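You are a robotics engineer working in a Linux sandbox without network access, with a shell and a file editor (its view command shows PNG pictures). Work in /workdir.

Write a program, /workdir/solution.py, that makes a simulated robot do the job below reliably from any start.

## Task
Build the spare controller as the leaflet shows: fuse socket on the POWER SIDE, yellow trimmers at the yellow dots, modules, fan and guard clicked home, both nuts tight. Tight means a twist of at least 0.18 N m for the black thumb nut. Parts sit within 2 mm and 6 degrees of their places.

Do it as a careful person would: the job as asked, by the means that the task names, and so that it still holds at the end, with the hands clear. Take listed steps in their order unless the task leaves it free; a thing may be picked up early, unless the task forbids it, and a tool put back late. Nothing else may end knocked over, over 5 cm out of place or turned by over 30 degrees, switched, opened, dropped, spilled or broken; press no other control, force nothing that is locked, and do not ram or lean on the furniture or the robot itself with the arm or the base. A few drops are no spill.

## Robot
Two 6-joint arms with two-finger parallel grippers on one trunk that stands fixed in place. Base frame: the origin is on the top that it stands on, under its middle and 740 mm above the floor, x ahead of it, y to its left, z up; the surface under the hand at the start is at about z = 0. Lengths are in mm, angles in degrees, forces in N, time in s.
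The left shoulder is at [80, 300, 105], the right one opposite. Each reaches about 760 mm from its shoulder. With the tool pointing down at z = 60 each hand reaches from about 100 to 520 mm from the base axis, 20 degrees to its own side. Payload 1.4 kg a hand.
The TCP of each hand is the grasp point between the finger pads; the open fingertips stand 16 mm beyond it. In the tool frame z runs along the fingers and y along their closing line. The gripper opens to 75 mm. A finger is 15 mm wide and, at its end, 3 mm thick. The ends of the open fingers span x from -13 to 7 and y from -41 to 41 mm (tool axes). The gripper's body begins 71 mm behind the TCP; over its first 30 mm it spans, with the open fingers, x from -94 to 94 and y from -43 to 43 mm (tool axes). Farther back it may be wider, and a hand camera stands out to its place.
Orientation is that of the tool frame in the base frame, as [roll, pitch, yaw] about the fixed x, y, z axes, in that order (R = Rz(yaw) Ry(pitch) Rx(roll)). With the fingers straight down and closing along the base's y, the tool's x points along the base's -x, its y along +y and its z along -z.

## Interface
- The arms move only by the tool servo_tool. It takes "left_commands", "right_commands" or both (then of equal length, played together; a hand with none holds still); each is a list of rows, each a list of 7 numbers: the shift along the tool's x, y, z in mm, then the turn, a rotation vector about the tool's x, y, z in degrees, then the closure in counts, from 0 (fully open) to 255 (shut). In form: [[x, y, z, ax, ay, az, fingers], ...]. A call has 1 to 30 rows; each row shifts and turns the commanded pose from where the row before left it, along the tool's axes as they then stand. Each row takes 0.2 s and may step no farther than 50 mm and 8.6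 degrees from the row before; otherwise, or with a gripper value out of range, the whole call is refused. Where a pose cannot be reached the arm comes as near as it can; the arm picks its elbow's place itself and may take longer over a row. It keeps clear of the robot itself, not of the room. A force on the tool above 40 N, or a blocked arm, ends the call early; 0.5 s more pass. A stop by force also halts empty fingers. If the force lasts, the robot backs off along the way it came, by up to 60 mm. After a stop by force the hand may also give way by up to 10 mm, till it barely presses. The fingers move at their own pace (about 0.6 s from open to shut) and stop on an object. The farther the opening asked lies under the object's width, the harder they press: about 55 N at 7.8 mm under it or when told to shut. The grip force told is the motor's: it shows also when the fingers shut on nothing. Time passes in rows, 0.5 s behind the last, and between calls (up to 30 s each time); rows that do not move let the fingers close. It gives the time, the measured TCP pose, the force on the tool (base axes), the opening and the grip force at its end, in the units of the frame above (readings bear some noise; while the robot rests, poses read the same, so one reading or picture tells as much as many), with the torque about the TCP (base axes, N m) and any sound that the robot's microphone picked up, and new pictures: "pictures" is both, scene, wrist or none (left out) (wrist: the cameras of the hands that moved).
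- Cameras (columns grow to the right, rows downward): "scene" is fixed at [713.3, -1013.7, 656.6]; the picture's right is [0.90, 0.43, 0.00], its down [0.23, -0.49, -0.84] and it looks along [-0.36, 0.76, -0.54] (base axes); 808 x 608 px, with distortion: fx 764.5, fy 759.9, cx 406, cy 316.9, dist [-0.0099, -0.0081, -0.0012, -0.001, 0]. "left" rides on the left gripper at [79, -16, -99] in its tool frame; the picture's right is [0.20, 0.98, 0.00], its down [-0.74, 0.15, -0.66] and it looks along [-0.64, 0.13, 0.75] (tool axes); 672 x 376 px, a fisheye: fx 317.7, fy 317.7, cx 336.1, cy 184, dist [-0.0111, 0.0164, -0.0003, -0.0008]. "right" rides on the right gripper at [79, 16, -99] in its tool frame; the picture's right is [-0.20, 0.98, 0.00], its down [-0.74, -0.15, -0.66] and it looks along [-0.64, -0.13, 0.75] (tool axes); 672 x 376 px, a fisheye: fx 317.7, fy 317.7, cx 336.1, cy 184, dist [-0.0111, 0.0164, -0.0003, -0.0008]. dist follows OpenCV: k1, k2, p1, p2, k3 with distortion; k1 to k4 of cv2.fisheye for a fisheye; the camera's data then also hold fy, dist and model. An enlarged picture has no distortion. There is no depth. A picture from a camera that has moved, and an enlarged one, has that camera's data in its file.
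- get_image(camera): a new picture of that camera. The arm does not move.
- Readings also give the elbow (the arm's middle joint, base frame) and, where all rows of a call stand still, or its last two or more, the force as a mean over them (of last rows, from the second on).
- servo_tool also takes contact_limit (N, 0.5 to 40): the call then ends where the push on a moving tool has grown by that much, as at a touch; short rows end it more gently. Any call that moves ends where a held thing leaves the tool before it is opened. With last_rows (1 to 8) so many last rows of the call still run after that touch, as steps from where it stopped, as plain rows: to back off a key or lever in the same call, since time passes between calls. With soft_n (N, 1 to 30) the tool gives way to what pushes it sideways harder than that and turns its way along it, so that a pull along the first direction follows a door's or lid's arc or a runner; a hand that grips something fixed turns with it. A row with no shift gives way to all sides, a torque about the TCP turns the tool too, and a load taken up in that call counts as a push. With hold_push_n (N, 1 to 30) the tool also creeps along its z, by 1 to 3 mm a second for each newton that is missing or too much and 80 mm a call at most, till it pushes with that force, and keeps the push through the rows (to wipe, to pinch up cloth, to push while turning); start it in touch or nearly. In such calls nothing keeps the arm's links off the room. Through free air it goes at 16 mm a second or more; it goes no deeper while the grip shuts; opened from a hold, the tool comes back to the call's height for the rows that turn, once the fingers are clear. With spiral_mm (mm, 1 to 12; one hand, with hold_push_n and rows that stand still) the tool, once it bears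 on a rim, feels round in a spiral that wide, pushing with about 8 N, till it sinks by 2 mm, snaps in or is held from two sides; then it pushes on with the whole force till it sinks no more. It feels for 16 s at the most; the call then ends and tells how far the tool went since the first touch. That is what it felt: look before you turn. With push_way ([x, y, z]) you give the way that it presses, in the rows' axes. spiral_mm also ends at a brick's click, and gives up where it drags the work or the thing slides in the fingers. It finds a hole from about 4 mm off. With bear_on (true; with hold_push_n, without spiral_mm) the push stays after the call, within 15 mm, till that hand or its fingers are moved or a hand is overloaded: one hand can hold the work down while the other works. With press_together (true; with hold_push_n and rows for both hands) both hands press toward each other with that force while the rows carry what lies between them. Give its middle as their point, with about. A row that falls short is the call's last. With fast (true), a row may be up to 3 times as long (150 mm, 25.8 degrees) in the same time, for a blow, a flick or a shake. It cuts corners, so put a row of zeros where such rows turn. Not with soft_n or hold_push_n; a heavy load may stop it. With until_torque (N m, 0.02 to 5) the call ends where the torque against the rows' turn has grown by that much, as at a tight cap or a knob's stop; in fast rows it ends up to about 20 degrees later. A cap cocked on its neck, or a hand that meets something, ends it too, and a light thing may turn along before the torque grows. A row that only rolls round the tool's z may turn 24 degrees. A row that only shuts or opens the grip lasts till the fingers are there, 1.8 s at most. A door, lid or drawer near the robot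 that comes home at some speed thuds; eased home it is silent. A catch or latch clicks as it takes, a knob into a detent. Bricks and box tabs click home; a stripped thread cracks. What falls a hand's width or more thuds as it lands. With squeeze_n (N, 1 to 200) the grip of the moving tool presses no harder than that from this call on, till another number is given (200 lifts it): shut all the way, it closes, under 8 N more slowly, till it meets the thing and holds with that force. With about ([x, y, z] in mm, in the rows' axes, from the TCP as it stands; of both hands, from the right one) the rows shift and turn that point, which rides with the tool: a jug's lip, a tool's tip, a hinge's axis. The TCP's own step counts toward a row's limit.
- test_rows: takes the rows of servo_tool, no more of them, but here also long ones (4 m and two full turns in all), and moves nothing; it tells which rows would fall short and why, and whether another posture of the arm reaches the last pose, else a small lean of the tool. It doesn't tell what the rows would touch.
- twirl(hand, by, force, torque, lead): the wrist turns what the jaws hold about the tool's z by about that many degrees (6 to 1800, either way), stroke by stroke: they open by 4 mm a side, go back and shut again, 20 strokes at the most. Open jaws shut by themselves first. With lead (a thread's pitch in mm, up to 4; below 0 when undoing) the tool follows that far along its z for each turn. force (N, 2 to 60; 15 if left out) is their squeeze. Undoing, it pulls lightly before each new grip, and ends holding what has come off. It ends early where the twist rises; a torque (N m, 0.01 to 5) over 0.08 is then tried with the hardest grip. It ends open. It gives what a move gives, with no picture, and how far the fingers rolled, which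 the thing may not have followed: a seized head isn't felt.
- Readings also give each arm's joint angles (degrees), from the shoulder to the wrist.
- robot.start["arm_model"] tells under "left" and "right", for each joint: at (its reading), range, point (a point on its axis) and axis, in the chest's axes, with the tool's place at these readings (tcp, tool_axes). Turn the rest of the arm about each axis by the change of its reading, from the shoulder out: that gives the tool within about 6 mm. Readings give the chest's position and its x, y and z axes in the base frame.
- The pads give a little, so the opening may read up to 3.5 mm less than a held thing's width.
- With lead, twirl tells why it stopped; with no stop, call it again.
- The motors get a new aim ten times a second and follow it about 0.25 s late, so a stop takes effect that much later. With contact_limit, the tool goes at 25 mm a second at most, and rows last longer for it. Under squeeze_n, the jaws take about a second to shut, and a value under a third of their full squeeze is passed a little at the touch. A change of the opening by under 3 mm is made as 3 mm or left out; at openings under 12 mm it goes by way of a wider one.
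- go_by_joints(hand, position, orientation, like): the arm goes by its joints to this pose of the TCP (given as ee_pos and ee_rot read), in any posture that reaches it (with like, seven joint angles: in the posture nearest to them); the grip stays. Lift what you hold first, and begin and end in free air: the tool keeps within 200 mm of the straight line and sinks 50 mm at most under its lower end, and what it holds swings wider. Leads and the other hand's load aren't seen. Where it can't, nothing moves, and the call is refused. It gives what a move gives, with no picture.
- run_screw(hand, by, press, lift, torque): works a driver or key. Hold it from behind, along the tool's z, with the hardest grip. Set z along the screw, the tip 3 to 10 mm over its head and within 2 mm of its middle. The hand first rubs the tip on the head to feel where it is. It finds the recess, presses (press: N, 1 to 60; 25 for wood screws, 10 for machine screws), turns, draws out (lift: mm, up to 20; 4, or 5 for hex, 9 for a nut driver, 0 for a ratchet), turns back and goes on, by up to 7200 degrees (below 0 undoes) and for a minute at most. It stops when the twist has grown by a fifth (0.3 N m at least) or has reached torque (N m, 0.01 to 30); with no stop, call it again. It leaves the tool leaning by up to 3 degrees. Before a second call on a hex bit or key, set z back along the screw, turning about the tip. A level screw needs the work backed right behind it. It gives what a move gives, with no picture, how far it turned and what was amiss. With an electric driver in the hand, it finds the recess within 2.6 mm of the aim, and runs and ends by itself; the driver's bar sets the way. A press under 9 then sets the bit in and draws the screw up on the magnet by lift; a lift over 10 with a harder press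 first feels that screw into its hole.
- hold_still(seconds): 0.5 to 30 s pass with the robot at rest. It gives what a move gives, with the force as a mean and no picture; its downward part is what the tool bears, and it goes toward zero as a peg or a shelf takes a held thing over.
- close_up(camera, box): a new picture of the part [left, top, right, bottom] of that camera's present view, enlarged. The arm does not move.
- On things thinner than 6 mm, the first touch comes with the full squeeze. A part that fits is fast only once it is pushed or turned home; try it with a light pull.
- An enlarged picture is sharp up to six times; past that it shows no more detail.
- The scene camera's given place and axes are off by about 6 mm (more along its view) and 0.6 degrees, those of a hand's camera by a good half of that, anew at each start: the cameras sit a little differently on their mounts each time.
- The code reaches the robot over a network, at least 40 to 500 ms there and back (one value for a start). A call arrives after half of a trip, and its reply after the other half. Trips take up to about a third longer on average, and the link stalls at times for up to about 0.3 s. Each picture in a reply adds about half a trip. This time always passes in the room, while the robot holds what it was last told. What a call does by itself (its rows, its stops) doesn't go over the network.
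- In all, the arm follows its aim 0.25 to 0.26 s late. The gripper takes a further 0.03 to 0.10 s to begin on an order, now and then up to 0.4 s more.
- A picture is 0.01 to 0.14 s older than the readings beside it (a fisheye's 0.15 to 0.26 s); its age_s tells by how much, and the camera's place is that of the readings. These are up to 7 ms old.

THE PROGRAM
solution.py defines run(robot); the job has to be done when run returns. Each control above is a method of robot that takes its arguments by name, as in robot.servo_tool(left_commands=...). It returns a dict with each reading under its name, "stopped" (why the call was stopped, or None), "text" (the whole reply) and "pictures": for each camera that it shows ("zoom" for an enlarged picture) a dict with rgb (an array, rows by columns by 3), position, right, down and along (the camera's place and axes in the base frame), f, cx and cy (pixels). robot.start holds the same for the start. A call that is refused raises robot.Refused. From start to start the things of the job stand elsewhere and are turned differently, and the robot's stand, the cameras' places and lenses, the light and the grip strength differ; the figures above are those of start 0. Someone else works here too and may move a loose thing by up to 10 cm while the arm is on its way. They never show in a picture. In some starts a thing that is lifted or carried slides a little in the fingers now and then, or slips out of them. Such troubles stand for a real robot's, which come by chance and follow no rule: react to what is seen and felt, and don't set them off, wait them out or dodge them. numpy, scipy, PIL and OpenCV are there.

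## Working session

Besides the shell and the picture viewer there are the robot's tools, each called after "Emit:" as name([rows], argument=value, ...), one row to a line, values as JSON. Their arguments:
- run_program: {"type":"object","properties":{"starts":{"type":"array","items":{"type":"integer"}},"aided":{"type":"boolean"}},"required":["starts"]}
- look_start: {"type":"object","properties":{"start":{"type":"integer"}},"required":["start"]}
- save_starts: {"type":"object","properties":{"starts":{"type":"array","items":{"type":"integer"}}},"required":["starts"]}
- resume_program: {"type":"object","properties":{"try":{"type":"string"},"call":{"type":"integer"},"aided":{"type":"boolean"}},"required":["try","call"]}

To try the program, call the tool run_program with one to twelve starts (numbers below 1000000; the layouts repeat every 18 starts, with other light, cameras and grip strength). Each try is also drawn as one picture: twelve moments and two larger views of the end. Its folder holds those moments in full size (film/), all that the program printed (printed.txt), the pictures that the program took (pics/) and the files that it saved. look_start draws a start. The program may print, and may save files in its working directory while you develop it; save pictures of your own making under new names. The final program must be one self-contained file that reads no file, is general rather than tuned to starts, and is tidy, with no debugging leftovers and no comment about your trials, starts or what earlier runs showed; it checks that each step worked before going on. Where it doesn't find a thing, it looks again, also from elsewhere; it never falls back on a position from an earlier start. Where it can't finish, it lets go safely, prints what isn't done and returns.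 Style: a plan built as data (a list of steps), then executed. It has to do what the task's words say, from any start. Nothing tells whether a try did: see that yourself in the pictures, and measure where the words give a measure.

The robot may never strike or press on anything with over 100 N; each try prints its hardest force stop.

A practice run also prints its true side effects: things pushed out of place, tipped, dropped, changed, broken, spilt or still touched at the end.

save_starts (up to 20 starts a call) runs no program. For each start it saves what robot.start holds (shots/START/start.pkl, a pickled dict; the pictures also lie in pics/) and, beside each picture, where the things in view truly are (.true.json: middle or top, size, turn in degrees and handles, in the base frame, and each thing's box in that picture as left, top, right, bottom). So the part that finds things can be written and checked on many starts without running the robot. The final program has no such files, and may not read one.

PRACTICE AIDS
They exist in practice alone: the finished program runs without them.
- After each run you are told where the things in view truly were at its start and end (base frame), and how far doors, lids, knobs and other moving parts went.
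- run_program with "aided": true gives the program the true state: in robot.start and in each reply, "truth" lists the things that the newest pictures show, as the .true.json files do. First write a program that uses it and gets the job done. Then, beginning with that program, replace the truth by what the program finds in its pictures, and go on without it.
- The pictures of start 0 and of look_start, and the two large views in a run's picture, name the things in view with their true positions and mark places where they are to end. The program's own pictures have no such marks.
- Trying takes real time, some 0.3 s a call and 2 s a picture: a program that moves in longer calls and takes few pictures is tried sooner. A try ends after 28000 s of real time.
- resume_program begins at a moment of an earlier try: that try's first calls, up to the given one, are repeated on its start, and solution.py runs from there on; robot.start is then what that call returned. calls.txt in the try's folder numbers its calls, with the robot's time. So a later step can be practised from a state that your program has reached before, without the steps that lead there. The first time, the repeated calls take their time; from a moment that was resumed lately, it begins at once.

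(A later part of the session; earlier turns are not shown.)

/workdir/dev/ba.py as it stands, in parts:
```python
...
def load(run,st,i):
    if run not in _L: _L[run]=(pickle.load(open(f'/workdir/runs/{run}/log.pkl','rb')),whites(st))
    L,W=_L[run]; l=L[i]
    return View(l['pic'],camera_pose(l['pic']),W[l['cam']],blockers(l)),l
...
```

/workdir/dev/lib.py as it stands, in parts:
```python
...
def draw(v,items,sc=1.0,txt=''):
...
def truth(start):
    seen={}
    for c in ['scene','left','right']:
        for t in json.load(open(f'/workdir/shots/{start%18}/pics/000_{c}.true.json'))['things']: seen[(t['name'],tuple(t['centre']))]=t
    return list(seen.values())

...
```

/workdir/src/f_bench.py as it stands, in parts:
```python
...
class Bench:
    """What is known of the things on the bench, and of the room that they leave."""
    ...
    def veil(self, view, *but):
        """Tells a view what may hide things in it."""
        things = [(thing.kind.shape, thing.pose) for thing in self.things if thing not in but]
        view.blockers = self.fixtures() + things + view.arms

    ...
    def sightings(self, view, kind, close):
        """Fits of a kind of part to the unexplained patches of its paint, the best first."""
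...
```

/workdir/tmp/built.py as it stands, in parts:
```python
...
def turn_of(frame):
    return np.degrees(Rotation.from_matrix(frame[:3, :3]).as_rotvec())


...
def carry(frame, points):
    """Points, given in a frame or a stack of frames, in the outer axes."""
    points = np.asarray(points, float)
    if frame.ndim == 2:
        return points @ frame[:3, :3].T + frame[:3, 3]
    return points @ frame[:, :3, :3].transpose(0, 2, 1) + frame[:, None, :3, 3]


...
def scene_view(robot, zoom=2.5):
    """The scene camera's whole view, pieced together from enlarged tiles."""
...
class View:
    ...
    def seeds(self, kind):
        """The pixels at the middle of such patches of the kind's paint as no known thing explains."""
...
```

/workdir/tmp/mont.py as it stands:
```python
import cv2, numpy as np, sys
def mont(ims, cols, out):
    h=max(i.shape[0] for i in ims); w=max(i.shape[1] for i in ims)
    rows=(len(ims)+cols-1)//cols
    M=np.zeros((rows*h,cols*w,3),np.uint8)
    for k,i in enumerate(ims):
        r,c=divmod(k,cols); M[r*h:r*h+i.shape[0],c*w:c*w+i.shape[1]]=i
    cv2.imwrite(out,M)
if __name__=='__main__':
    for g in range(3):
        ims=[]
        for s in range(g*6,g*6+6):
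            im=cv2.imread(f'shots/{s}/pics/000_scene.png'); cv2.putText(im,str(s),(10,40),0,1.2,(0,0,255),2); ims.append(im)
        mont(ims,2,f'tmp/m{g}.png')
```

```bash
cd /workdir; grep -v -E ' lag |  >' runs/040_start22/log.txt | head -80; ls runs/040_start22 runs/040_start22/v | head -60
```

```text
14 spot base 0.83x0.94/1.00 [293.4 448.7  17.6   0. ]
19 mount 0.93x0.98/0.14 [-1.65  1.49 -0.02 -0.19 -0.11  0.12]
20 calibrate 0.93x0.94/0.89 [-13.76   6.19  -1.56   0.71   0.96  -5.11]
20 trim  [-0.1  -0.01  0.34  0.11 -1.15  3.47 -0.22]
23 calibrate 0.79x0.96/0.91 [ 1.51  1.15  2.85  0.9  -0.32  0.43]
23 trim  [-0.16 -0.01  0.21  0.2  -1.77  3.41 -0.53]
26 calibrate 0.82x0.95/0.96 [-0.28 -1.01 -1.21 -0.02 -0.57  0.05]
26 trim  [-0.2  -0.2   0.42  0.15 -1.81  3.18 -0.81]
29 calibrate 0.82x0.95/0.90 [-0.51  0.3  -0.76 -0.4  -0.59 -0.23]
29 trim  [-0.17 -0.16  0.43  0.08 -1.69  3.26 -1.12]
29 spot tray 0.68x0.91/1.00 [287.  212.8   6.1  -0.1]
29 spot board 0.91x0.79/1.00 [193.1 640.6   4.7   0. ]
29 spot rail 0.85x0.68/1.00 [273.6 732.6   6.   -0. ]
29 spot fuse 0.85x0.92/1.00 [174.9 258.3   3.6  -0.4]
29 spot terminal block 0.95x0.95/1.00 [400.8 421.3   6.6  -0.2]
29 spot driver 0.91x0.79/1.00 [453.4 437.3   8.1  -0.3]
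29 spot driver 0.89x0.72/1.00 [388.4 172.2   8.1  -0.4]
29 spot driver 0.80x0.70/1.00 [459.7  62.6   8.1  -0.2]
29 spot driver 0.62x0.76/1.00 [443.9 160.3   8.1  -0.6]
29 spot fan 0.78x0.85/0.96 [375.3 261.5   9.6  -0. ]
29 spot guard 0.70x0.96/0.96 [481.4 174.7   4.8  -0. ]
29 spot nut 0.85x0.76/1.00 [340.6 639.2   7.6  -1.4]
29 spot nut 0.65x0.69/1.00 [441.8 318.7   7.4   0.1]
32 spot terminal block 0.86x0.95/1.00 [403.3 423.9   6.5   0.8]
32 spot driver 0.94x0.82/1.00 [263.8 449.6  13.    0.5]
32 spot nut 0.80x0.80/1.00 [336.4 645.9   7.4  -0.8]
32 survey  [292.2 456.1  33. ]
47 spot driver 0.87x0.85/1.00 [265.  449.1  11.    2. ]
47 survey  [292.2 456.1   0. ]
50 spot board 0.93x0.76/0.89 [184.5 646.7  23.1   0. ]
50 spot nut 0.84x0.89/1.00 [338.2 644.8   7.4   4.7]
50 survey  [289.1 616.1   0. ]
53 spot fan 0.90x0.91/0.91 [379.6 258.8   9.7  -1.9]
53 spot nut 0.85x0.82/0.86 [444.1 318.9   7.7  -2.1]
53 survey  [295.4 296.1   0. ]
56 spot board 0.97x0.79/0.88 [183.8 650.   22.3   0. ]
56 survey  [129.1 612.9   0. ]
63 mount 0.90x0.75/0.12 [-2.29 -1.11 -3.88 -0.18  0.05 -0.16]
64 calibrate 0.90x0.93/0.96 [ -1.06  -1.43 -13.96  -1.89  -0.86   1.45]
64 trim  [ 0.04  0.99 -0.12  0.17  0.43 -1.64  0.21]
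67 calibrate 0.88x0.98/0.92 [-2.47  0.07 -1.99 -1.12  0.69  0.31]
67 trim  [ 0.27  0.89 -0.25  0.76  0.96 -0.81  0.48]
70 calibrate 0.81x0.95/0.92 [ 3.53 -0.5  -2.44 -0.29  0.09  0.07]
70 trim  [ 0.01  0.97 -0.23  0.72  0.62 -1.01  0.8 ]
73 calibrate 0.83x0.96/0.85 [-1.2   0.23 -0.1  -0.66  0.01  0.04]
73 trim  [ 0.1   1.   -0.42  0.98  0.79 -0.92  1.04]
77 spot rail 0.81x0.99/0.51 [258.4 621.9   6.2   1.9]
77 spot fuse 0.90x0.89/1.00 [175.9 253.    3.5  -3.7]
77 spot radio 0.81x0.75/1.00 [148.8 178.1   8.   -1.1]
77 survey  [135.4 292.9   0. ]
84 spot terminal block 0.96x1.00/1.00 [406.1 413.3   6.5  -4.9]
84 spot driver 0.95x0.89/1.00 [460.  430.4   8.    1.7]
84 survey  [452.2 459.3   0. ]
87 survey  [132.3 452.9   0. ]
90 spot terminal block 0.95x0.96/1.00 [403.4 413.1   6.5  -0.9]
90 spot driver 0.80x0.81/0.91 [392.1 157.7   8.   -1.2]
90 spot fan 0.86x0.90/1.00 [379.  250.1   9.7   2.2]
90 spot nut 0.89x0.96/1.00 [446.2 308.8   7.4   4.2]
90 survey  [455.4 299.3   0. ]
93 survey  [125.9 772.9   0. ]
100 survey  [-24.5 289.8   0. ]
107 spot fuse 0.80x0.95/1.00 [169.8 253.    3.5  -2.5]
107 spot radio 0.92x0.85/1.00 [142.4 179.6   8.    0.4]
107 survey  [138.6 133.    0. ]
110 spot driver 0.86x0.89/1.00 [446.1 147.6   8.   -1.3]
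110 spot driver 0.80x0.88/1.00 [462.8  47.7   8.   -0.5]
110 spot driver 0.78x0.76/0.95 [390.5 159.6   8.    1. ]
110 spot fan 0.91x0.89/0.76 [376.2 250.4   9.7   0.1]
110 spot guard 0.96x1.00/1.00 [483.3 163.1   4.8  -1.7]
110 survey  [458.5 139.3   0. ]
113 spot driver 0.79x0.85/1.00 [389.3 160.9   8.   -4.4]
113 survey  [298.6 136.1   0. ]
116 survey  [-30.9 609.7   0. ]
119 spot nut 0.90x0.87/1.00 [346.  636.9   7.4   6.1]
119 survey  [449.  619.2   0. ]
122 survey  [-34.  769.7   0. ]
126 survey  [618.5 142.5   0. ]
129 spot radio 0.80x0.80/1.00 [141.5 183.9   8.   -0.6]
129 survey  [-21.4 129.8   0. ]
132 survey  [-27.7 449.7   0. ]
runs/040_start22:
calls.txt
film
film.png
log.txt
pics
printed.txt
replies.txt
solution.py
v

runs/040_start22/v:
0019.pkl
0019_mount.jpg
0020.pkl
0020_calibrate.jpg
0023.pkl
0023_calibrate.jpg
0026.pkl
0026_calibrate.jpg
0029.pkl
0029_calibrate.jpg
0032.pkl
0032_survey.jpg
0047.pkl
0047_survey.jpg
0050.pkl
0050_survey.jpg
0053.pkl
0053_survey.jpg
0056.pkl
0056_survey.jpg
0063.pkl
0063_mount.jpg
0064.pkl
0064_calibrate.jpg
0067.pkl
0067_calibrate.jpg
0070.pkl
0070_calibrate.jpg
0073.pkl
0073_calibrate.jpg
0077.pkl
0077_survey.jpg
0084.pkl
0084_survey.jpg
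0087.pkl
0087_survey.jpg
0090.pkl
0090_survey.jpg
0093.pkl
0093_survey.jpg
0100.pkl
0100_survey.jpg
0107.pkl
0107_survey.jpg
0110.pkl
0110_survey.jpg
0113.pkl
0113_survey.jpg
```

View /workdir/runs/040_start22/film.png

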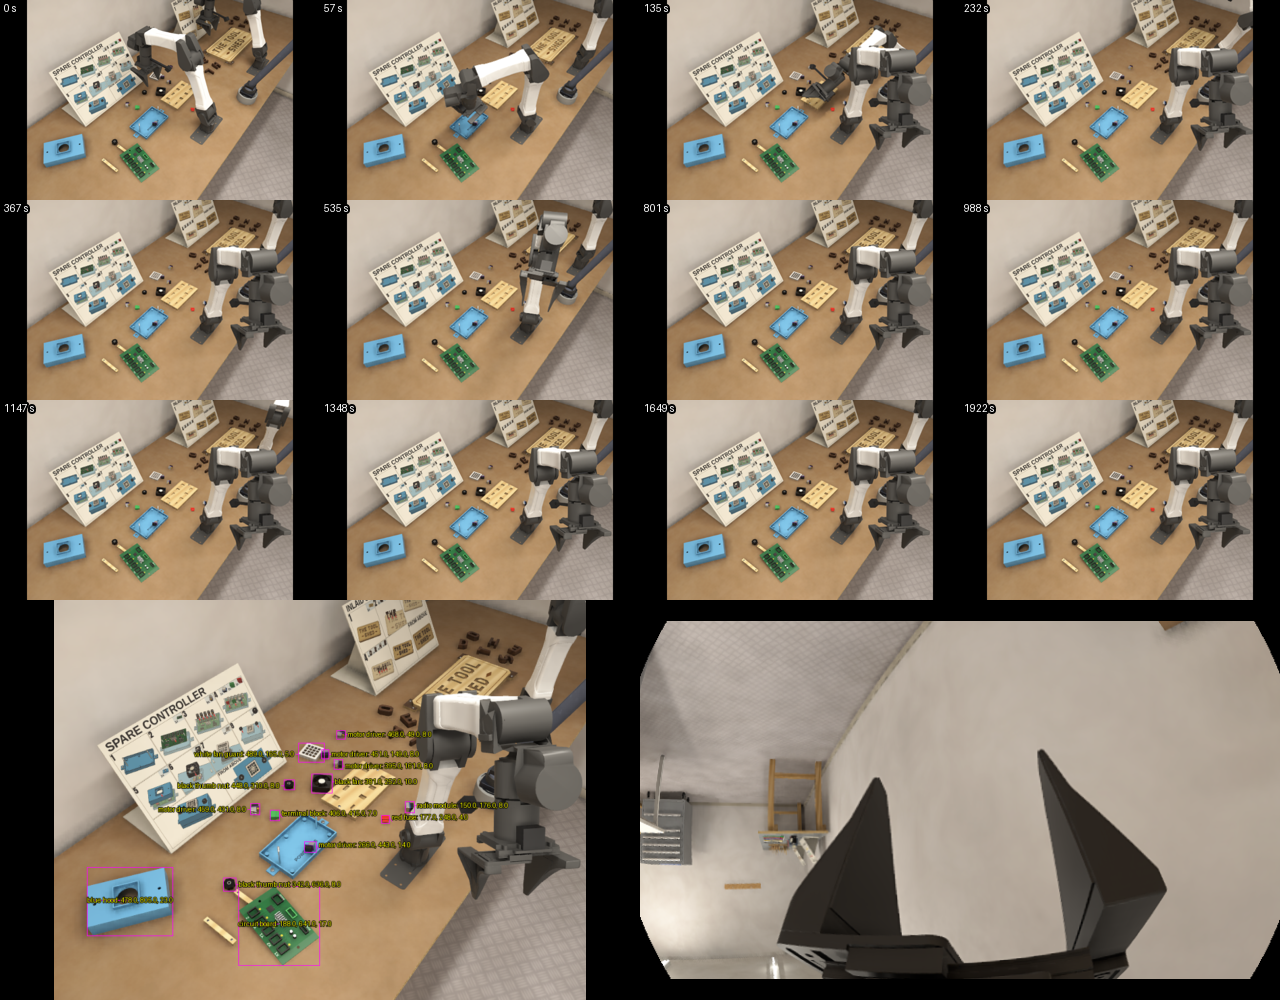

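```bash
cd /workdir; ls runs/040_start22/pics | head -30; cat dev/sv.py; cat tmp/s.sh tmp/c1.py; python -c "
import sys; sys.path.insert(0,'dev'); import lib
for t in lib.truth(22): print(t['name'],t['centre'],t.get('turn'),t.get('size'))"
```

```text
000_left.json
000_left.png
000_right.json
000_right.png
000_scene.json
000_scene.png
007_scene.json
007_scene.png
008_zoom.json
008_zoom.png
009_zoom.json
009_zoom.png
010_zoom.json
010_zoom.png
011_zoom.json
011_zoom.png
012_zoom.json
012_zoom.png
013_zoom.json
013_zoom.png
014_zoom.json
014_zoom.png
015_zoom.json
015_zoom.png
016_zoom.json
016_zoom.png
023_zoom.json
023_zoom.png
024_zoom.json
024_zoom.png
from lib import *
def load_survey(s):
    f=glob.glob(f'/workdir/runs/01[01]_start{s}/survey.pkl')[0]
    return pickle.load(open(f,'rb'))
def mosaic(scene,tiles,zoom=2.5):
    cam=camera_pose(scene); size=(np.array(scene['rgb'].shape[1::-1])*zoom).astype(int)
    K=lambda p,z=1:np.array([[p['f']*z,0,p['cx']*z-.5],[0,p['f']*z,p['cy']*z-.5],[0,0,1]])
    out=np.zeros((size[1],size[0],3),np.uint8)
    for t in tiles:
        H=K(scene,zoom)@cam[:3,:3].T@camera_pose(t)[:3,:3]@inv(K(t))
        small=cv2.warpPerspective(scene['rgb'],K(t,.1)@inv(K(scene)),(80,60),flags=cv2.INTER_LINEAR,borderMode=cv2.BORDER_REPLICATE)
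        gain=np.median(small.sum(2)/(cv2.resize(t['rgb'],(80,60),interpolation=cv2.INTER_AREA).sum(2)+1.))
        cv2.warpPerspective(cv2.convertScaleAbs(t['rgb'],alpha=gain),H,tuple(size),out,cv2.INTER_LINEAR,cv2.BORDER_TRANSPARENT)
    return dict(rgb=out,f=scene['f']*zoom,cx=scene['cx']*zoom,cy=scene['cy']*zoom),cam
def view(s):
    d=load_survey(s); p,cam=mosaic(d['scene'],d['tiles'])
    g=grey_tone(d['scene']['rgb']); p['rgb']=evenly_lit(p['rgb'],g)
    return View(p,cam,g),d
NAMES={'circuit board':'board','blue hood':'hood','motor driver':'driver','red fuse':'fuse','terminal block':'terminal block','radio module':'radio','black fan':'fan','white fan guard':'guard','black thumb nut':'nut'}
def parts(s): return [dict(t,kind=NAMES[t['name']]) for t in truth(s) if t['name'] in NAMES]
def resting(kind,attitude,point,level=0.):
    s=kind.shape; T=placed(attitude,(0,0,0)); m=carry(T,s.middle)
    return moved(T,(point[0]-m[0],point[1]-m[1],level-carry(T,s.corners)[:,2].min()))
def locate(v,kind,point,reach,level=0.,keep=6,step=15):
    g=[resting(kind,spin(z=y)@r,point,level) for i,r in enumerate(kind.rests) for y in np.arange(0,360/(kind.symmetry if i==0 else 1),step)]
    c=v.search(kind.shape,g,reach,keep)
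    f=[v.refine(kind.shape,T,(8,8,2,2,2,15),2+kind.shape.radius/10,300) for sc,T in c]
    return max(f,key=lambda f:f.score),c[0][0]

class Stub: pass
def offline_bench(s):
    v,d=view(s); r=Stub(); r.start=d['start']; arms=[Arm(r,h) for h in('left','right')]
    for a in arms:
        T=a.tool_at(d['joints'][a.name]); a.reply=dict(a.reply); a.reply[a.name+'_ee_pos']=T[:3,3]; a.reply[a.name+'_ee_rot']=Rotation.from_matrix(T[:3,:3]).as_euler('xyz',degrees=True)
    return Bench(arms),v
def saved_bench(s):
    b,v=offline_bench(s); T,seen,bare=pickle.load(open(f'/workdir/tmp/bench{s}.pkl','rb'))
    b.things=[Thing(KINDS[n],P,1.5) for n,P in T]; b.seen,b.bare=[np.unpackbits(x).reshape(b.seen.shape)>0 for x in(seen,bare)]
    B=b.one('base')
    if carry(inv(B.pose),b.one('leaflet').middle)[1]<0: B.pose=B.pose@spin(z=180)
    for a in b.arms:
        T=a.tool_at(np.array([135*a.side,0,55,85,0,0.])); a.reply[a.name+'_ee_pos']=T[:3,3]; a.reply[a.name+'_ee_rot']=Rotation.from_matrix(T[:3,:3]).as_euler('xyz',degrees=True)
    return b
#!/bin/bash
# summary of runs: s.sh 034
for d in /workdir/runs/$1*; do echo "== $(basename $d) layout $(( ${d##*start} % 18 ))"; grep -E 'TROUBLE|END|EXC|Error|drag' $d/log.txt | cut -c1-${2:-220}; grep -E 'CHECKPOINT .*(done|bearings)' $d/log.txt | awk '{printf "%s:%s%s ", $1,$3,($4=="done"||$3=="bearings")?"":$4}'; echo; done
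import sys; sys.path.insert(0,'/workdir/dev')
from lib import *
import lib
def show(job,t,goal,direct):
    b=job.bench; t0=time.time(); r=Route(b,t,goal,job.random,direct); t1=time.time(); p=r.pick(0); t2=time.time()
    print(t.kind.name,t.middle,f'{t1-t0:.1f}s {t2-t1:.1f}s',end=' ')
    if p: T=t.pose@p.approach; print('pick',round(lib.LAST[0],1),p.room.arm.name,p.gap,p.grip.width,tilt_of(T),p.room.arm.solve(T))
    else:
        d=r.drag(); print('drag %.1fs'%(time.time()-t2),d and (d.arm.name,d.shift,tilt_of(t.pose@d.approach),d.arm.solve(t.pose@d.approach),t.towing_point(d.shift/norm(d.shift))-t.middle))
def anygoal(job,t):
    later=next(e for e in PLAN if e.part==t.kind.name); seat=job.bench.one('base').pose@pose((*later.seat[:2],30))
    return Goal([seat@u for u in t.kind.turns],later.headroom,later.tilt)
for run,n in (('034_start18',31),('034_start8',387)):
    job=restore(run,n); b=job.bench; base=b.one('base')
    for t in b.loose():
        if base.spans(t.middle): show(job,t,anygoal(job,t),False)
        elif min(norm(t.middle-a.foot) for a in job.arms)>620: show(job,t,anygoal(job,t),True)
circuit board [188.0, 641.0, 17.0] None [156.0, 96.0, 20.0]
blue hood [478.0, 805.0, 23.0] None [166.0, 106.0, 45.0]
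motor driver [468.0, 49.0, 8.0] None [16.0, 22.0, 24.0]
motor driver [395.0, 161.0, 8.0] None [16.0, 22.0, 24.0]
motor driver [459.0, 431.0, 8.0] None [16.0, 22.0, 24.0]
motor driver [451.0, 149.0, 8.0] None [16.0, 22.0, 24.0]
motor driver [266.0, 443.0, 14.0] None [16.0, 22.0, 24.0]
red fuse [177.0, 248.0, 4.0] None [19.0, 7.0, 21.0]
terminal block [406.0, 415.0, 7.0] None [22.0, 13.0, 22.0]
black fan [381.0, 252.0, 10.0] None [50.0, 50.0, 20.0]
white fan guard [489.0, 165.0, 5.0] None [56.0, 56.0, 10.0]
black thumb nut [342.0, 636.0, 8.0] None [27.0, 27.0, 15.0]
black thumb nut [448.0, 310.0, 8.0] None [27.0, 27.0, 15.0]
routed sign board [295.0, -400.0, 9.0] None [380.0, 180.0, 18.0]
o-shaped letter [430.0, -135.0, 9.0] None [32.0, 46.0, 18.0]
e-shaped letter [345.0, -135.0, 9.0] None [32.0, 46.0, 18.0]
```

```bash
cd /workdir; cat runs/040_start22/pics/008_zoom.json; cat > dev/replay.py <<'EOF'
"""a robot that replays the pictures of a try"""
from lib import *
def pic(run,n,cam):
    j=json.load(open(f'/workdir/runs/{run}/pics/{n:03d}_{cam}.json'))
    j['rgb']=cv2.imread(f'/workdir/runs/{run}/pics/{n:03d}_{cam}.png')[...,::-1].copy()
    return j
class Replay:
    def __init__(s,run,n):
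        s.run,s.n=run,n
    def nxt(s,cam):
        p=pic(s.run,s.n,cam); s.n+=1
        return dict(pictures={cam:p},text='',stopped=None)
    def get_image(s,camera): return s.nxt(camera)
    def close_up(s,camera,box): return s.nxt('zoom')
EOF
cat > tmp/h1.py <<'EOF'
import sys; sys.path.insert(0,'/workdir/dev')
from replay import *
print(pic('040_start22',7,'scene').keys())
EOF
python tmp/h1.py
```

```text
{"position": [-192.2, 977.4, 923.4], "right": [-0.7862, -0.618, 0.0], "down": [-0.4607, 0.586, -0.6666], "along": [0.412, -0.524, -0.7454], "f": 2024.8, "cx": 1126.9, "cy": 883.7, "age_s": 0.094}dict_keys(['position', 'right', 'down', 'along', 'f', 'cx', 'cy', 'fy', 'dist', 'model', 'age_s', 'rgb'])
```

```bash
cd /workdir; cat > tmp/h1.py <<'EOF'
import sys; sys.path.insert(0,'/workdir/dev')
from replay import *
v=scene_view(Replay('040_start22',7))
class Stub: pass
r=Stub(); r.start=pickle.load(open('shots/4/start.pkl','rb'))
arms=[Arm(r,h) for h in('left','right')]
b=Bench(arms); b.veil(v)
k=KINDS['hood']
print(v.seeds(k))
fits=b.sightings(v,k,False)
for f in fits: print(f.edges,f.paints,f.shown,carry(f.pose,k.shape.middle),turn_of(f.pose))
im=draw(v,[(k.shape,f.pose,(0,0,255)) for f in fits],1)
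cv2.imwrite('tmp/a.png',im[800:1520,0:1300])
EOF
python tmp/h1.py
```

```text
[array([ 276.79, 1150.11]), array([923.44, 933.6 ]), array([753.06, 640.17]), array([322.64, 611.83]), array([538.85, 805.58]), array([403.11, 734.98])]
0.5020877630802458 0.7902361708004625 1.0 [467.72 803.67  22.2 ] [-0.01  0.   55.59]
0.24066634092279782 0.6167925257626793 1.0 [286.48 471.97  22.2 ] [-0.    0.01 89.59]
0.0 0.0 0.0 [551.76 336.49  22.2 ] [0. 0. 0.]
0.0 0.0 0.0 [820.61 509.57  22.2 ] [0. 0. 0.]
0.0 0.0 0.0 [553.34 540.17  22.2 ] [0. 0. 0.]
0.0 0.0 0.0 [675.5  553.92  22.2 ] [0. 0. 0.]
```

View /workdir/tmp/a.png

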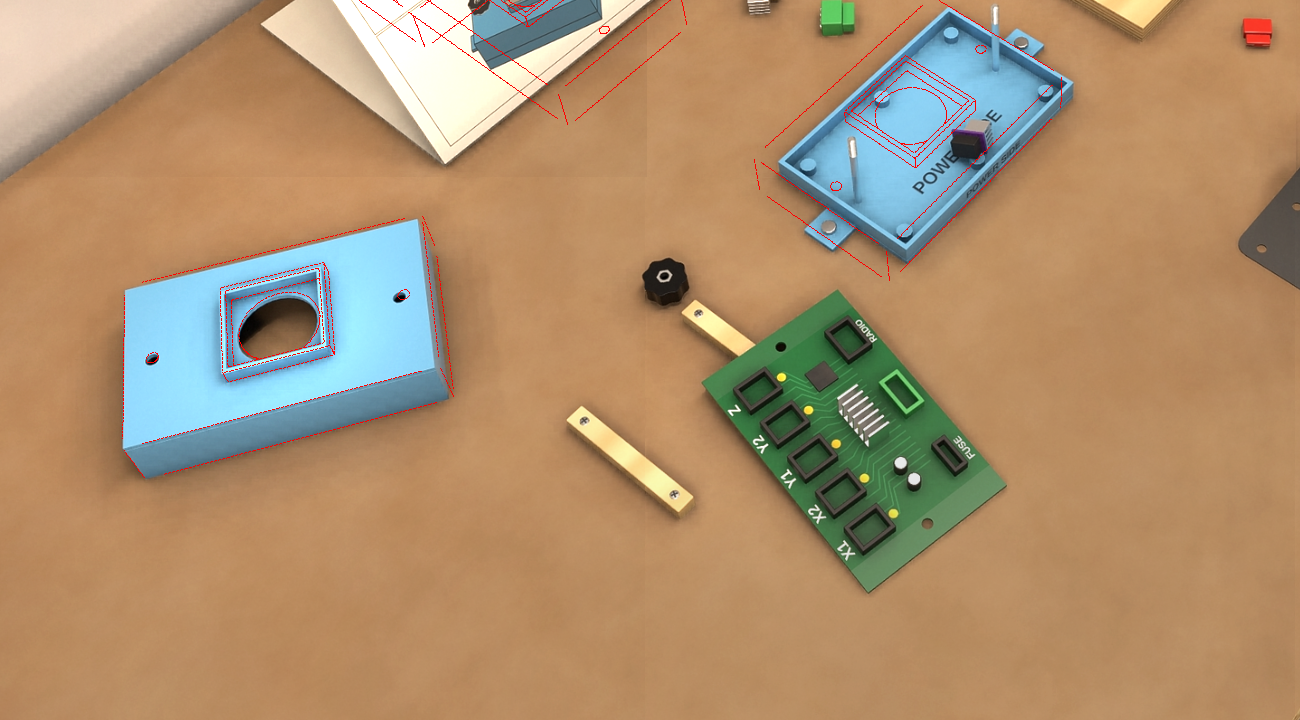

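```bash
cd /workdir; F='grep -v -E " lag |spot |  >"'; echo S30; grep -v -E ' lag |spot |  >' runs/040_start30/log.txt | awk '$1>=595 && $1<=700' | cut -c1-170; echo S36;  grep -v -E ' lag |spot |  >' runs/040_start36/log.txt | awk '$1>=115 && $1<=215' | cut -c1-170
```

```text
S30
600 survey  [398.9 501.4  10.4]
600 route fuse left  [  1.    4.    7.    0.  400.  499.9  10.4]
603 sight fuse 0.95x0.88/1.00 [-0.8   1.29 -3.22  0.17  1.23  0.13]
608 at grip  [-0.46 -1.67 -2.42 -0.22  0.37 -0.1   0.94  0.01]
610 shut  [ 6.1   7.    0.73  1.06  1.68  0.16 -0.36  0.18]
612 hold fuse 0.90x0.90/0.54 [ 0.45  0.12 -1.87  0.15  0.44  0.59  6.1 ]
612 CHECKPOINT fuse held  [wall 1183 cpu 268] t=1134
615 hold fuse 0.88x0.57/0.62 [ 0.1  -0.56  1.08  0.16 -0.7   0.53  6.1 ]
616 sight board 0.90x0.70/0.30 [-0.53  2.06  1.21 -0.17  0.23  0.03]
616 line up  [-1.9 -1.  28.5 -0.5 -0.9 -0.5]
618 hold fuse 0.89x0.52/0.61 [ 0.13  0.04  0.1   0.13 -0.05  0.03  6.1 ]
619 sight board 0.88x0.72/0.31 [-0.71  2.77  0.95 -0.19  0.2   0.06]
619 line up  [ 0.25 -0.99 11.6  -0.21 -0.15 -0.01]
620 before  [ 0.17 -0.59  9.15 -0.11 -0.14 -0.01]
621 enter  [-0.73 -0.06  4.    0.09  0.15 -0.13  1.5   0.5   6.1 ]
623 hold fuse 0.92x0.50/0.53 [-0.13  0.16  0.15 -0.09  0.44 -0.05  6.1 ]
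624 sight board 0.56x0.71/0.36 [-0.48  4.74 -0.91 -0.05  0.07  0.3 ]
624 TROUBLE fuse  the board is not where it was @ persist>fit>offer>enter>look_again>sight
627 set down  [375.1 473.1   0.    0.    0.4   1.1   1. ]
630 hold fuse 0.93x0.82/0.53 [-0.2   0.09  0.24  0.45 -0.35  0.25  6.1 ]
631 touch  [ 8.    0.99  1.07 -2.01  0.34 -0.57  0.02  0.8  -0.2   3.7 ]
637 survey  [375.8 474.1  10.4]
637 route fuse left  [  1.4   4.    7.    0.1 375.7 475.   10.4]
640 sight fuse 0.94x0.85/1.00 [ 0.3  -0.88 -3.17 -0.93  0.79 -0.04]
644 at grip  [-0.64  0.03 -2.16 -0.12  0.32 -0.02  1.    0.02]
646 shut  [ 6.1   7.   -0.32 -0.17  0.27 -0.02  0.02 -0.01]
648 hold fuse 0.93x0.85/0.56 [-0.43  0.17 -0.68  0.57  1.15  0.27  6.1 ]
648 CHECKPOINT fuse held  [wall 1235 cpu 275] t=1184
651 hold fuse 0.92x0.60/0.56 [ 0.7  -0.4  -1.04 -0.23 -0.99 -0.19  6.1 ]
652 sight board 0.92x0.71/0.29 [-0.47  1.27  1.06 -0.03  0.32  0.35]
652 line up  [-2.8 -0.9 30.  -0.4 -0.9 -0.5]
654 hold fuse 0.91x0.52/0.57 [0.35 0.01 0.23 0.03 0.03 0.34 6.1 ]
655 sight board 0.90x0.72/0.30 [-0.49  2.12  0.92 -0.15  0.13  0.44]
655 line up  [ 0.13 -0.44 11.87  0.23 -0.39 -0.36]
656 before  [-0.09 -0.01  9.61 -0.07  0.12  0.19]
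657 enter  [-0.1  -0.54  4.22  0.04  0.1  -0.21  0.4   1.3   4.6 ]
659 hold fuse 0.88x0.53/0.68 [ 0.26 -0.62  0.82 -0.04 -0.17  0.9   6.1 ]
660 sight board 0.49x0.74/0.33 [ 0.22  4.32 -0.9  -0.02  0.33  0.37]
660 TROUBLE fuse  the board is not where it was @ persist>fit>offer>enter>look_again>sight
663 set down  [362.6 487.3   0.    0.    0.3   1.1   1. ]
666 hold fuse 0.82x0.91/0.61 [-1.11  0.44 -0.19  0.29  0.13 -0.17  6.1 ]
667 touch  [ 8.   -0.92 -0.77 -1.93 -0.22  0.26  0.2  -1.8  -1.2  -0.3 ]
673 survey  [361.6 486.5  10.4]
673 route fuse left  [  1.2   4.    7.    3.1 361.  486.5  10.4]
676 sight fuse 0.94x0.88/1.00 [-0.27  0.95 -2.54  0.79  1.35  0.22]
681 at grip  [-1.08 -0.52 -2.25 -0.23  0.27 -0.13  4.58  0.08]
683 shut  [ 6.1   7.   -0.17  0.52  0.63  0.03 -0.19  0.1 ]
685 hold fuse 0.88x0.93/0.54 [-0.64  0.03 -0.28  0.58  0.24  0.43  6.1 ]
685 CHECKPOINT fuse held  [wall 1287 cpu 282] t=1237
688 hold fuse 0.93x0.61/0.53 [ 0.01 -0.23 -1.02 -0.21  0.07 -0.1   6.1 ]
689 sight board 0.91x0.76/0.30 [-1.06  0.34  0.99 -0.15  0.18 -0.05]
689 line up  [ 0.4  0.9 30.6 -0.   0.3 -0.4]
691 hold fuse 0.86x0.53/0.63 [-0.79 -0.31  0.72  0.06  0.04  0.8   6.1 ]
692 sight board 0.91x0.72/0.32 [-0.76  1.08  0.93 -0.26  0.22  0.03]
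692 line up  [ 0.01  0.18 10.75  0.21  0.34 -1.  ]
695 before  [-0.41 -0.04  9.41  0.03  0.07  0.07]
696 enter  [-1.09  0.66  3.91  0.33  0.28  0.1  -0.6   0.4   4.9 ]
698 hold fuse 0.94x0.53/0.52 [ 0.29  0.23 -0.09 -0.11 -0.05  0.02  6.1 ]
699 sight board 0.73x0.77/0.31 [-1.16  0.76  2.97 -0.29  0.42  0.16]
699 line up  [-0.44  0.29  6.87  0.02  0.23 -0.08]
S36
116 calibrate 0.86x0.96/0.90 [ 0.36  0.65 -0.53  0.26  0.09  0.19]
116 trim  [-0.33  0.29  0.36 -0.37  2.12 -2.57  0.91]
119 survey  [ 177.4 -199.2    9.1]
119 route board right  [   1.4    4.    13.8    6.1  180.5 -202.7   10.8]
126 sight board 0.91x0.81/0.90 [-3.4   0.47  0.25 -0.15  0.48 -0.15]
128 at grip  [-0.14 -0.46 -0.06  0.04  0.03  0.12  6.54  0.11]
129 shut  [13.2  13.8   0.66  0.21  0.97  0.27 -0.31  0.03]
131 hold board 0.91x0.77/0.80 [ 0.39  0.33  0.52  0.15 -0.16 -0.1  13.2 ]
131 CHECKPOINT board held  [wall 279 cpu 82] t=267
134 hold board 0.89x0.75/0.81 [-1.02 -0.67  0.78  0.25 -7.3   0.24 13.2 ]
135 sight base 0.00x0.00/0.00 [ 0.  0.  0.  0.  0. -0.]
135 TROUBLE board  the base is not where it was @ persist>fit>offer>enter>look_again>sight
138 set down  [ 218.8 -414.6    0.     0.    13.9    1.3    1. ]
141 hold board 0.95x0.67/0.81 [-0.   -0.03 -0.23 -0.04  0.05 -0.03 13.2 ]
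142 touch  [ 8.   -0.75 -1.18  2.21 -0.07  0.32  0.02 -0.1   0.2  -0.1 ]
148 survey  [ 217.7 -416.    11.9]
148 route board right  [   1.1    4.    13.8    3.2  219.  -416.4   10.3]
151 sight board 0.95x0.68/0.91 [-0.01 -0.67  1.03 -0.4  -0.31 -0.03]
153 at grip  [ 0.61  0.08  0.74 -0.45 -0.23  0.1   3.1  -0.05]
154 shut  [13.2  13.8   0.5  -0.31  0.93 -0.55 -0.25 -0.  ]
156 hold board 0.89x0.67/0.82 [-0.52 -0.43  0.11 -0.01 -0.02  0.05 13.2 ]
156 CHECKPOINT board held  [wall 327 cpu 93] t=307
159 hold board 0.89x0.76/0.82 [ 0.15 -0.22  0.19  0.08 -0.13  0.02 13.2 ]
160 sight base 0.00x0.00/0.00 [ 0.  0.  0.  0.  0. -0.]
160 TROUBLE board  the base is not where it was @ persist>fit>offer>enter>look_again>sight
163 set down  [ 219.3 -425.7    0.     0.     2.3    1.2    1. ]
166 hold board 0.90x0.68/0.82 [-0.35  0.23 -0.16 -0.22  0.12 -0.01 13.2 ]
167 touch  [ 8.    0.75 -0.67  2.17 -0.19  0.13 -0.18  1.1  -0.2  -0.4 ]
173 survey  [ 219.9 -426.6   11.8]
173 route board right  [   1.3    4.    30.     3.6  219.9 -426.1   12.1]
176 sight board 0.88x0.80/0.91 [ 0.32  0.18 -0.65 -0.63 -0.09 -0.02]
181 at grip  [ 0.26 -0.05  0.29  0.12 -0.07 -0.09  3.98  0.07]
182 shut  [29.3 30.   0.4 -0.2  0.3  0.1 -0.1 -0.2]
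184 hold board 0.90x0.77/0.84 [-0.3  0.1  0.4  0.   0.2  0.1 29.3]
184 CHECKPOINT board held  [wall 361 cpu 97] t=344
187 hold board 0.81x0.77/0.87 [ 0.1  0.1  5.7 -0.2  3.5 -0.2 29. ]
188 sight base 0.67x0.98/0.52 [ 0.69  0.54  0.33  0.12 -0.14 -0.09]
188 line up  [ 1.7 -0.6 66.4 -3.2 -0.1  0.3]
190 hold board 0.88x0.77/0.87 [-0.4 -0.4  0.4  0.3  0.1  0.1 29. ]
191 sight base 0.80x0.91/0.56 [ 0.05 -0.39 -0.16 -0.04 -0.02 -0.11]
191 line up  [-0.3  1.1 44.9 -0.1 -0.3  0.1]
194 before  [ 0.1  0.3 44.4 -0.   0.1 -0.1]
195 enter  [-0.4  0.  36.2  0.2  0.1  0.2 -1.2 -0.1 -0.7]
197 touch  [ 8.   -0.58 -0.28  1.28 -0.06  0.09 -0.04  0.2   0.1  -0.2 ]
200 CHECKPOINT board offered  [wall 382 cpu 98] t=363
201 sight board 0.92x0.83/0.82 [-0.36  0.08 -0.17 -0.    0.04  0.07]
202 sight base 0.82x0.84/0.83 [-0.53 -0.35  0.46 -0.    0.1  -0.04]
202 CHECK board  [-0.11 -0.31  0.12 -0.08 -0.06 -0.04]
202 CHECKPOINT board done  [wall 384 cpu 99] t=363
205 survey  [ 296.1 -313.5    8. ]
205 route driver right  [   2.3    4.    14.2   49.   291.1 -313.4    8. ]
208 sight driver 0.96x0.83/1.00 [ 2.73 -0.04  0.26 -0.97  0.73 -0.65]
211 at grip  [-0.6 -0.4 -0.3  0.1 -0.1 -0.4 47.6 -0.7]
212 shut  [13.   14.2  -0.36  0.13 -0.19  0.16 -0.1  -0.33]
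214 hold driver 0.82x0.75/0.50 [-1.26  0.44 -1.96  0.03  1.28  0.1  13.  ]
214 set down  [ 304.3 -310.6    0.2   -2.    41.9    1.2    1. ]
```

```bash
cd /workdir; cat tmp/mm.py; python tmp/mm.py tmp/a.png 3 x0.7 runs/040_start30/v/0616_sight_board.jpg runs/040_start30/v/0619_sight_board.jpg runs/040_start30/v/0624_sight_board.jpg runs/040_start30/v/0623_hold_fuse.jpg runs/040_start36/v/0135_sight_base.jpg runs/040_start36/v/0188_sight_base.jpg
```

```text
import sys,cv2
sys.path.insert(0,'/workdir/tmp')
from mont import mont
out=sys.argv[1]; cols=int(sys.argv[2]); 
sc=1.0; fs=sys.argv[3:]
if fs[0].startswith('x'): sc=float(fs[0][1:]); fs=fs[1:]
ims=[]
for f in fs:
    im=cv2.imread(f)
    if sc!=1: im=cv2.resize(im,None,fx=sc,fy=sc,interpolation=cv2.INTER_AREA if sc<1 else cv2.INTER_CUBIC)
    cv2.putText(im,f.split('/')[-1][:-4],(4,16),0,0.55,(0,0,255),1); ims.append(im)
mont(ims,cols,out)
```

View /workdir/tmp/a.png

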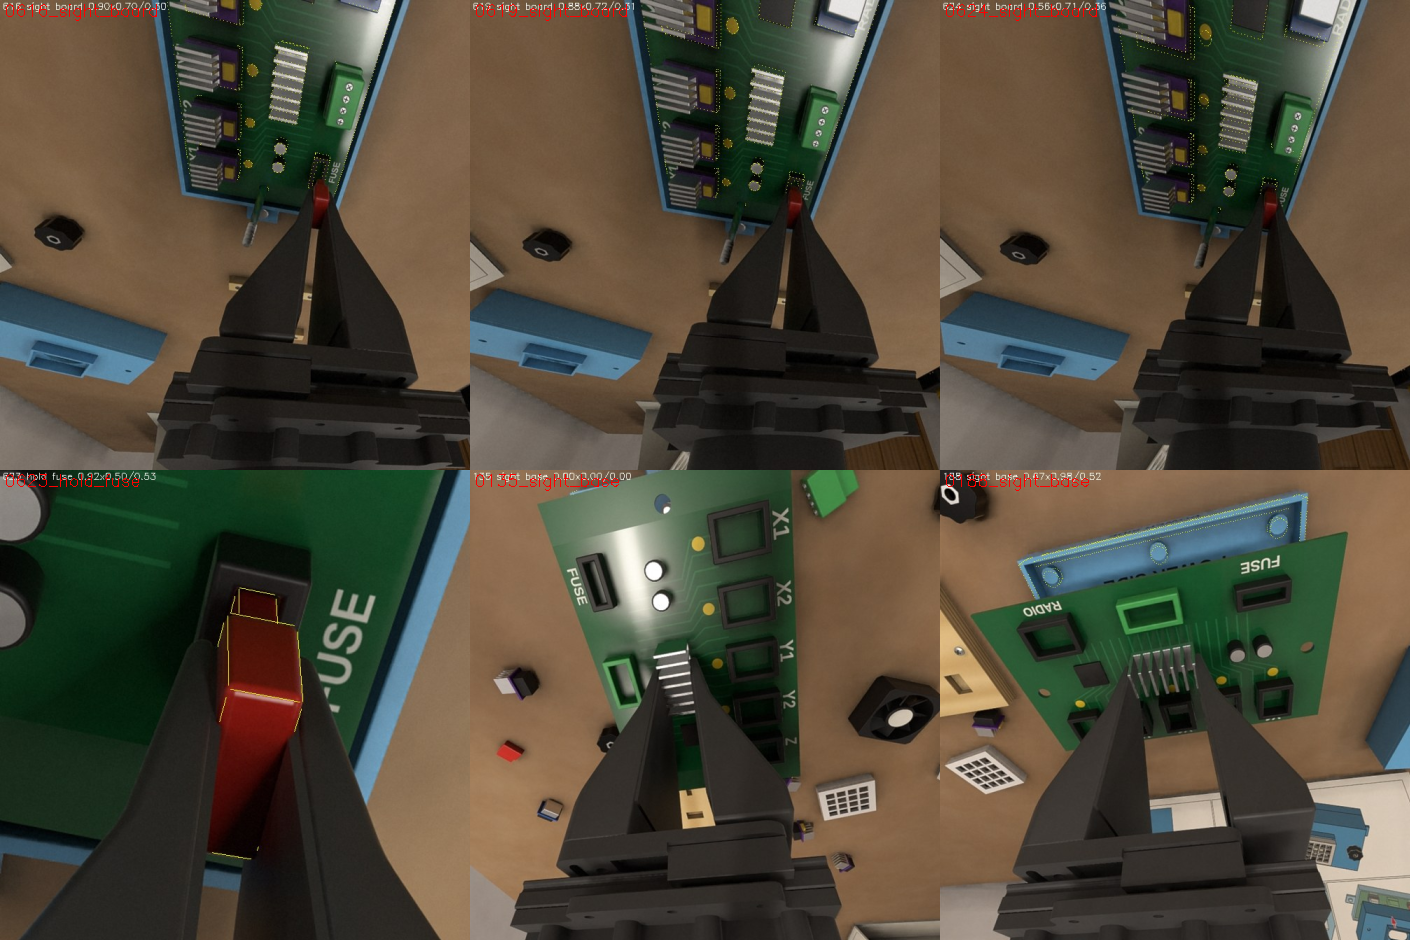

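```bash
cd /workdir; for d in runs/03[3-9]* runs/040*; do [ -f $d/log.txt ] && awk -v d=$(basename $d) '/CHECKPOINT .* held/{p=$3; if($4!="held")p=p$4} /^[0-9]+ (before|enter|spiral|pushed|poked|rammed) /{l=$0; gsub(/[][]/," ",l); split(l,a," "); s=s" "substr(a[2],1,2)"("a[3]","a[4]","a[5]")"} /heard:.*snap/{s=s" SNAP"} /CHECKPOINT .* (offered)|TROUBLE/{ if(s!="") print d,p,s, ($2=="TROUBLE"?"TROUBLE":""); s=""}' $d/log.txt; done | sed 's/_start/_/' | cut -c1-250
```

```text
033_11 fan  be(0.26,0.37,5.6) en(-1.21,-0.52,4.08) sp(-3.54,1.94,1.34) be(0.27,0.32,6.16) en(-0.87,0.25,1.42) sp(1.5,-0.54,1.14) be(0.29,0.27,11.7) en(-0.4,0.68,6.5) pu(0.05,-0.71,0.07) pu(0.4,-1.6,-1.) 
033_11 guard  po(-0.28,-0.16,-0.73) SNAP po(-0.8,-0.5,-3.2) be(-1.,-0.96,9.73) en(0.32,-0.44,0.06) pu(1.11,-1.29,-2.21) SNAP pu(1.4,-1.9,-5.1) 
033_11 nut1  be(0.11,0.33,17.79) en(0.03,0.34,12.7) 
033_11 nut2  be(0.26,-0.08,17.8) en(-0.25,0.07,10.01) 
034_12 board  be(0.2,-0.3,43.8) en(-0.4,0.2,35.7) 
034_12 driver1  be(0.37,-0.09,8.52) en(-0.22,0.27,1.63) pu(-0.62,0.16,0.61) SNAP pu(-0.8,0.4,-0.4) 
034_12 driver2  be(0.34,-0.3,9.52) en(0.35,-0.01,0.78) SNAP pu(-0.29,0.38,-0.65) 
034_4 board  be(-0.1,0.3,44.2) en(0.1,-0.2,35.7) 
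034_4 driver1  be(-0.25,0.39,9.47) en(-0.56,0.4,0.22) pu(-0.18,0.6,-1.21) SNAP pu(-0.6,0.4,-2.9) 
034_8 board  be(0.2,-0.,44.2) en(0.2,0.6,35.7) 
034_8 driver1  be(0.12,0.49,9.57) en(-0.08,-0.67,0.76) SNAP pu(-1.45,0.32,-2.07) 
034_8 driver2  be(0.46,-0.21,8.63) en(-0.42,1.19,1.65) pu(0.89,1.19,-1.21) SNAP pu(1.,1.7,-3.5) 
034_8 driver3  be(0.21,-0.03,9.76) en(-0.03,0.04,0.9) pu(0.08,0.78,-2.03) SNAP pu(0.2,0.7,-4.3) 
034_8 driver4  be(0.16,-0.36,8.87) en(-0.29,1.01,0.2) pu(0.54,1.25,-1.9) SNAP pu(0.3,1.,-4.4) 
034_8 driver5  be(0.43,0.41,9.71) en(-0.45,0.24,0.84) pu(0.7,0.75,-2.8) SNAP pu(0.7,1.2,-5.5) 
040_26 board  be(0.4,2.5,57.5) en(0.6,2.3,55.9) be(0.4,-0.9,57.6) en(-0.5,1.5,54.8) sp(-1.12,-1.85,9.14) 
040_26 driver1  be(0.14,-1.16,8.64) en(0.18,0.52,0.71) pu(-0.03,0.69,-2.8) SNAP pu(0.1,1.1,-5.) 
040_26 driver2  be(0.14,-0.61,9.02) en(-0.69,1.76,2.7) SNAP pu(-0.71,1.75,-3.17) 
040_26 driver3  be(-1.43,-2.2,7.17) en(0.5,0.46,1.75) SNAP pu(-0.58,1.3,-2.48) 
040_26 driver4  be(0.07,-0.15,9.52) en(0.,-0.29,0.77) pu(-1.09,1.31,-1.53) SNAP pu(-1.,1.5,-4.2) 
040_26 driver5  be(-0.8,-0.16,8.78) en(0.3,-1.04,-1.) SNAP pu(0.85,0.24,-4.23) 
040_26 radio  be(0.17,0.31,9.64) en(-0.48,-0.16,5.13) be(0.04,0.44,9.14) en(0.02,0.7,4.36) sp(0.68,0.85,-0.4) SNAP pu(0.5,0.89,-2.87) 
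040_26 terminalblock  be(0.13,0.38,8.89) en(-0.29,0.42,0.85) pu(-0.18,1.07,-1.22) SNAP pu(-0.1,0.9,-3.4) 
040_26 fuse  be(-0.24,0.03,9.56) en(-0.34,0.04,3.78) be(0.15,-0.1,8.64) en(-0.81,-0.77,2.92) SNAP pu(-0.31,-0.77,-4.25) 
040_26 hood  be(0.12,-0.55,7.2) en(-1.66,-0.01,0.57) sp(-2.11,-0.19,1.43) 
040_26 fan  be(0.57,-0.75,12.51) en(-0.85,-0.1,4.41) pu(-1.74,-1.29,-1.28) pu(-1.9,-1.6,-2.6) 
040_26 fan  po(-1.04,0.43,-1.39) SNAP po(-1.3,0.1,-3.5) TROUBLE
040_30 board  be(-0.3,2.8,57.6) en(-0.4,2.8,57.3) be(0.,-0.3,59.9) en(-0.2,2.1,56.9) sp(-1.41,-0.96,-0.36) 
040_30 driver1  be(-0.33,0.26,9.32) en(-0.62,-0.06,0.77) SNAP pu(-1.73,0.32,-0.78) 
040_30 driver2  be(0.12,-0.08,8.56) en(0.09,-0.2,0.96) SNAP pu(-0.77,0.27,-0.61) 
040_30 driver3  be(-0.24,-0.1,9.39) en(-0.37,0.89,0.98) pu(-0.22,1.2,-0.73) SNAP pu(-0.7,1.6,-1.6) 
040_30 driver4  be(-0.51,-1.23,9.16) en(-0.02,0.52,0.92) pu(-1.03,0.78,0.29) SNAP pu(-1.1,0.8,-0.6) 
040_30 driver5  be(0.03,0.05,8.6) en(-0.11,0.1,1.76) pu(-0.12,0.06,-0.82) SNAP pu(-0.1,0.5,-1.7) 
040_30 radio  be(0.36,-0.04,9.29) en(-0.18,0.23,5.54) be(-0.14,-0.19,8.83) en(0.33,0.05,3.97) sp(-0.47,0.65,-0.35) SNAP pu(-0.66,0.93,-1.96) 
040_30 terminalblock  be(-0.24,0.23,10.06) en(0.02,-0.1,0.62) pu(0.19,-0.15,-0.33) SNAP pu(-0.1,-0.6,-1.2) 
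040_30 fuse  be(0.17,-0.59,9.15) en(-0.73,-0.06,4.) TROUBLE
040_30 fuse  be(-0.09,-0.01,9.61) en(-0.1,-0.54,4.22) TROUBLE
040_30 fuse  be(-0.41,-0.04,9.41) en(-1.09,0.66,3.91) be(-0.17,0.7,9.1) en(-0.39,0.87,2.53) SNAP pu(-0.37,1.27,-3.96) 
040_30 hood  be(0.3,2.27,6.05) en(0.46,1.82,2.59) sp(-0.91,0.96,-0.39) 
040_30 fan  be(0.56,0.06,11.79) en(0.04,-0.01,3.01) SNAP pu(0.61,-0.52,0.18) 
040_30 guard  be(0.17,-0.38,8.27) en(-0.24,0.07,0.41) SNAP pu(-0.48,-0.45,-1.5) 
040_30 nut1  be(0.64,0.28,17.46) en(-0.1,0.92,10.45) 
040_30 nut2  be(-0.81,0.15,18.39) en(-1.09,0.66,16.63) be(-0.48,0.11,19.07) en(-0.73,0.21,16.79) sp(-0.47,1.22,5.73) 
040_36 board  be(0.1,0.3,44.4) en(-0.4,0.,36.2) 
040_36 driver1  be(0.53,1.08,9.06) en(-0.09,-0.21,1.06) SNAP pu(-0.03,0.49,-2.77) 
040_36 driver2  be(-0.31,-0.06,8.56) en(0.94,0.79,1.12) pu(0.65,1.28,-2.53) SNAP pu(0.4,1.2,-4.5) 
040_36 driver3  be(0.63,0.77,9.01) en(0.48,0.38,1.59) SNAP pu(0.51,1.02,-2.81) 
040_36 driver4  be(-0.11,0.65,9.73) en(0.05,0.12,0.92) pu(0.41,0.65,-2.16) SNAP pu(0.3,1.2,-4.3) 
040_36 driver5  be(-1.15,-0.09,9.09) en(0.58,0.17,-0.21) SNAP pu(0.39,1.19,-3.32) 
040_36 radio  be(0.51,0.18,9.07) en(0.83,0.57,5.63) be(-0.82,0.52,8.53) en(-0.5,0.73,6.03) sp(0.,0.7,1.85) pu(-0.08,1.07,0.9) SNAP pu(-0.4,1.5,-2.9) 
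040_36 terminalblock  be(-0.56,-0.56,9.08) en(0.13,0.3,2.58) SNAP pu(0.49,-0.22,-2.04) 
040_36 fuse  be(-0.27,-0.63,8.97) en(-0.42,0.62,5.04) be(-0.34,0.12,9.24) en(0.08,0.03,4.58) sp(-0.38,0.67,-0.3) SNAP pu(-0.81,0.87,-3.35) 
040_36 hood  be(-0.05,0.36,6.85) en(-0.45,-0.13,-0.16) sp(-0.33,-0.91,-1.43) 
040_36 fan  be(0.19,0.36,11.94) en(-0.25,-0.77,5.11) pu(-0.32,-1.12,-0.78) SNAP pu(0.,-1.4,-3.2) 
040_36 guard  be(-0.08,0.19,9.12) en(0.11,-0.02,0.19) pu(0.98,1.41,-1.92) SNAP pu(1.,1.2,-4.2) 
040_36 nut1  be(-0.34,-0.89,18.36) en(1.35,0.81,16.74) be(-0.13,0.16,18.73) en(1.28,0.36,16.08) sp(2.34,0.73,15.17) be(-0.33,-0.45,18.06) en(0.69,-0.3,16.31) be(0.67,-0.31,19.15) en(1.13,0.35,15.68) sp(2.12,0.27,14.88) be(-0.55,-0.28,18.21) en(-0.08,
040_36 nut2  be(0.43,1.13,19.71) en(0.84,0.84,19.03) be(-0.3,-0.1,21.5) en(-0.3,-0.95,19.89) sp(0.58,-0.84,19.18) be(-0.1,-0.5,22.5) en(0.39,-0.53,19.53) be(0.,-0.6,22.1) en(0.16,-0.84,19.75) sp(-0.68,-0.52,19.2) be(0.3,0.4,22.) en(-0.28,-0.6,19.07) 
040_36 nut2  be(0.57,-0.11,19.16) en(-0.71,-0.09,17.12) be(0.89,-0.5,19.71) en(-0.91,-0.03,17.09) sp(-0.81,1.19,16.53) be(-0.25,0.56,18.77) en(-1.25,-0.06,17.35) be(0.07,0.68,19.79) en(-1.04,0.5,17.4) sp(-1.74,0.79,16.87) be(-0.31,0.09,19.47) en(-1.9
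040_36 nut2  be(-1.21,-0.18,19.59) en(-1.89,1.06,17.16) be(0.73,-0.09,18.72) en(-1.03,-0.26,17.13) sp(-1.04,1.03,16.44) be(-0.58,-0.03,18.73) en(-1.04,0.24,17.08) be(-0.23,0.02,17.91) en(0.36,-0.97,10.77) 
```

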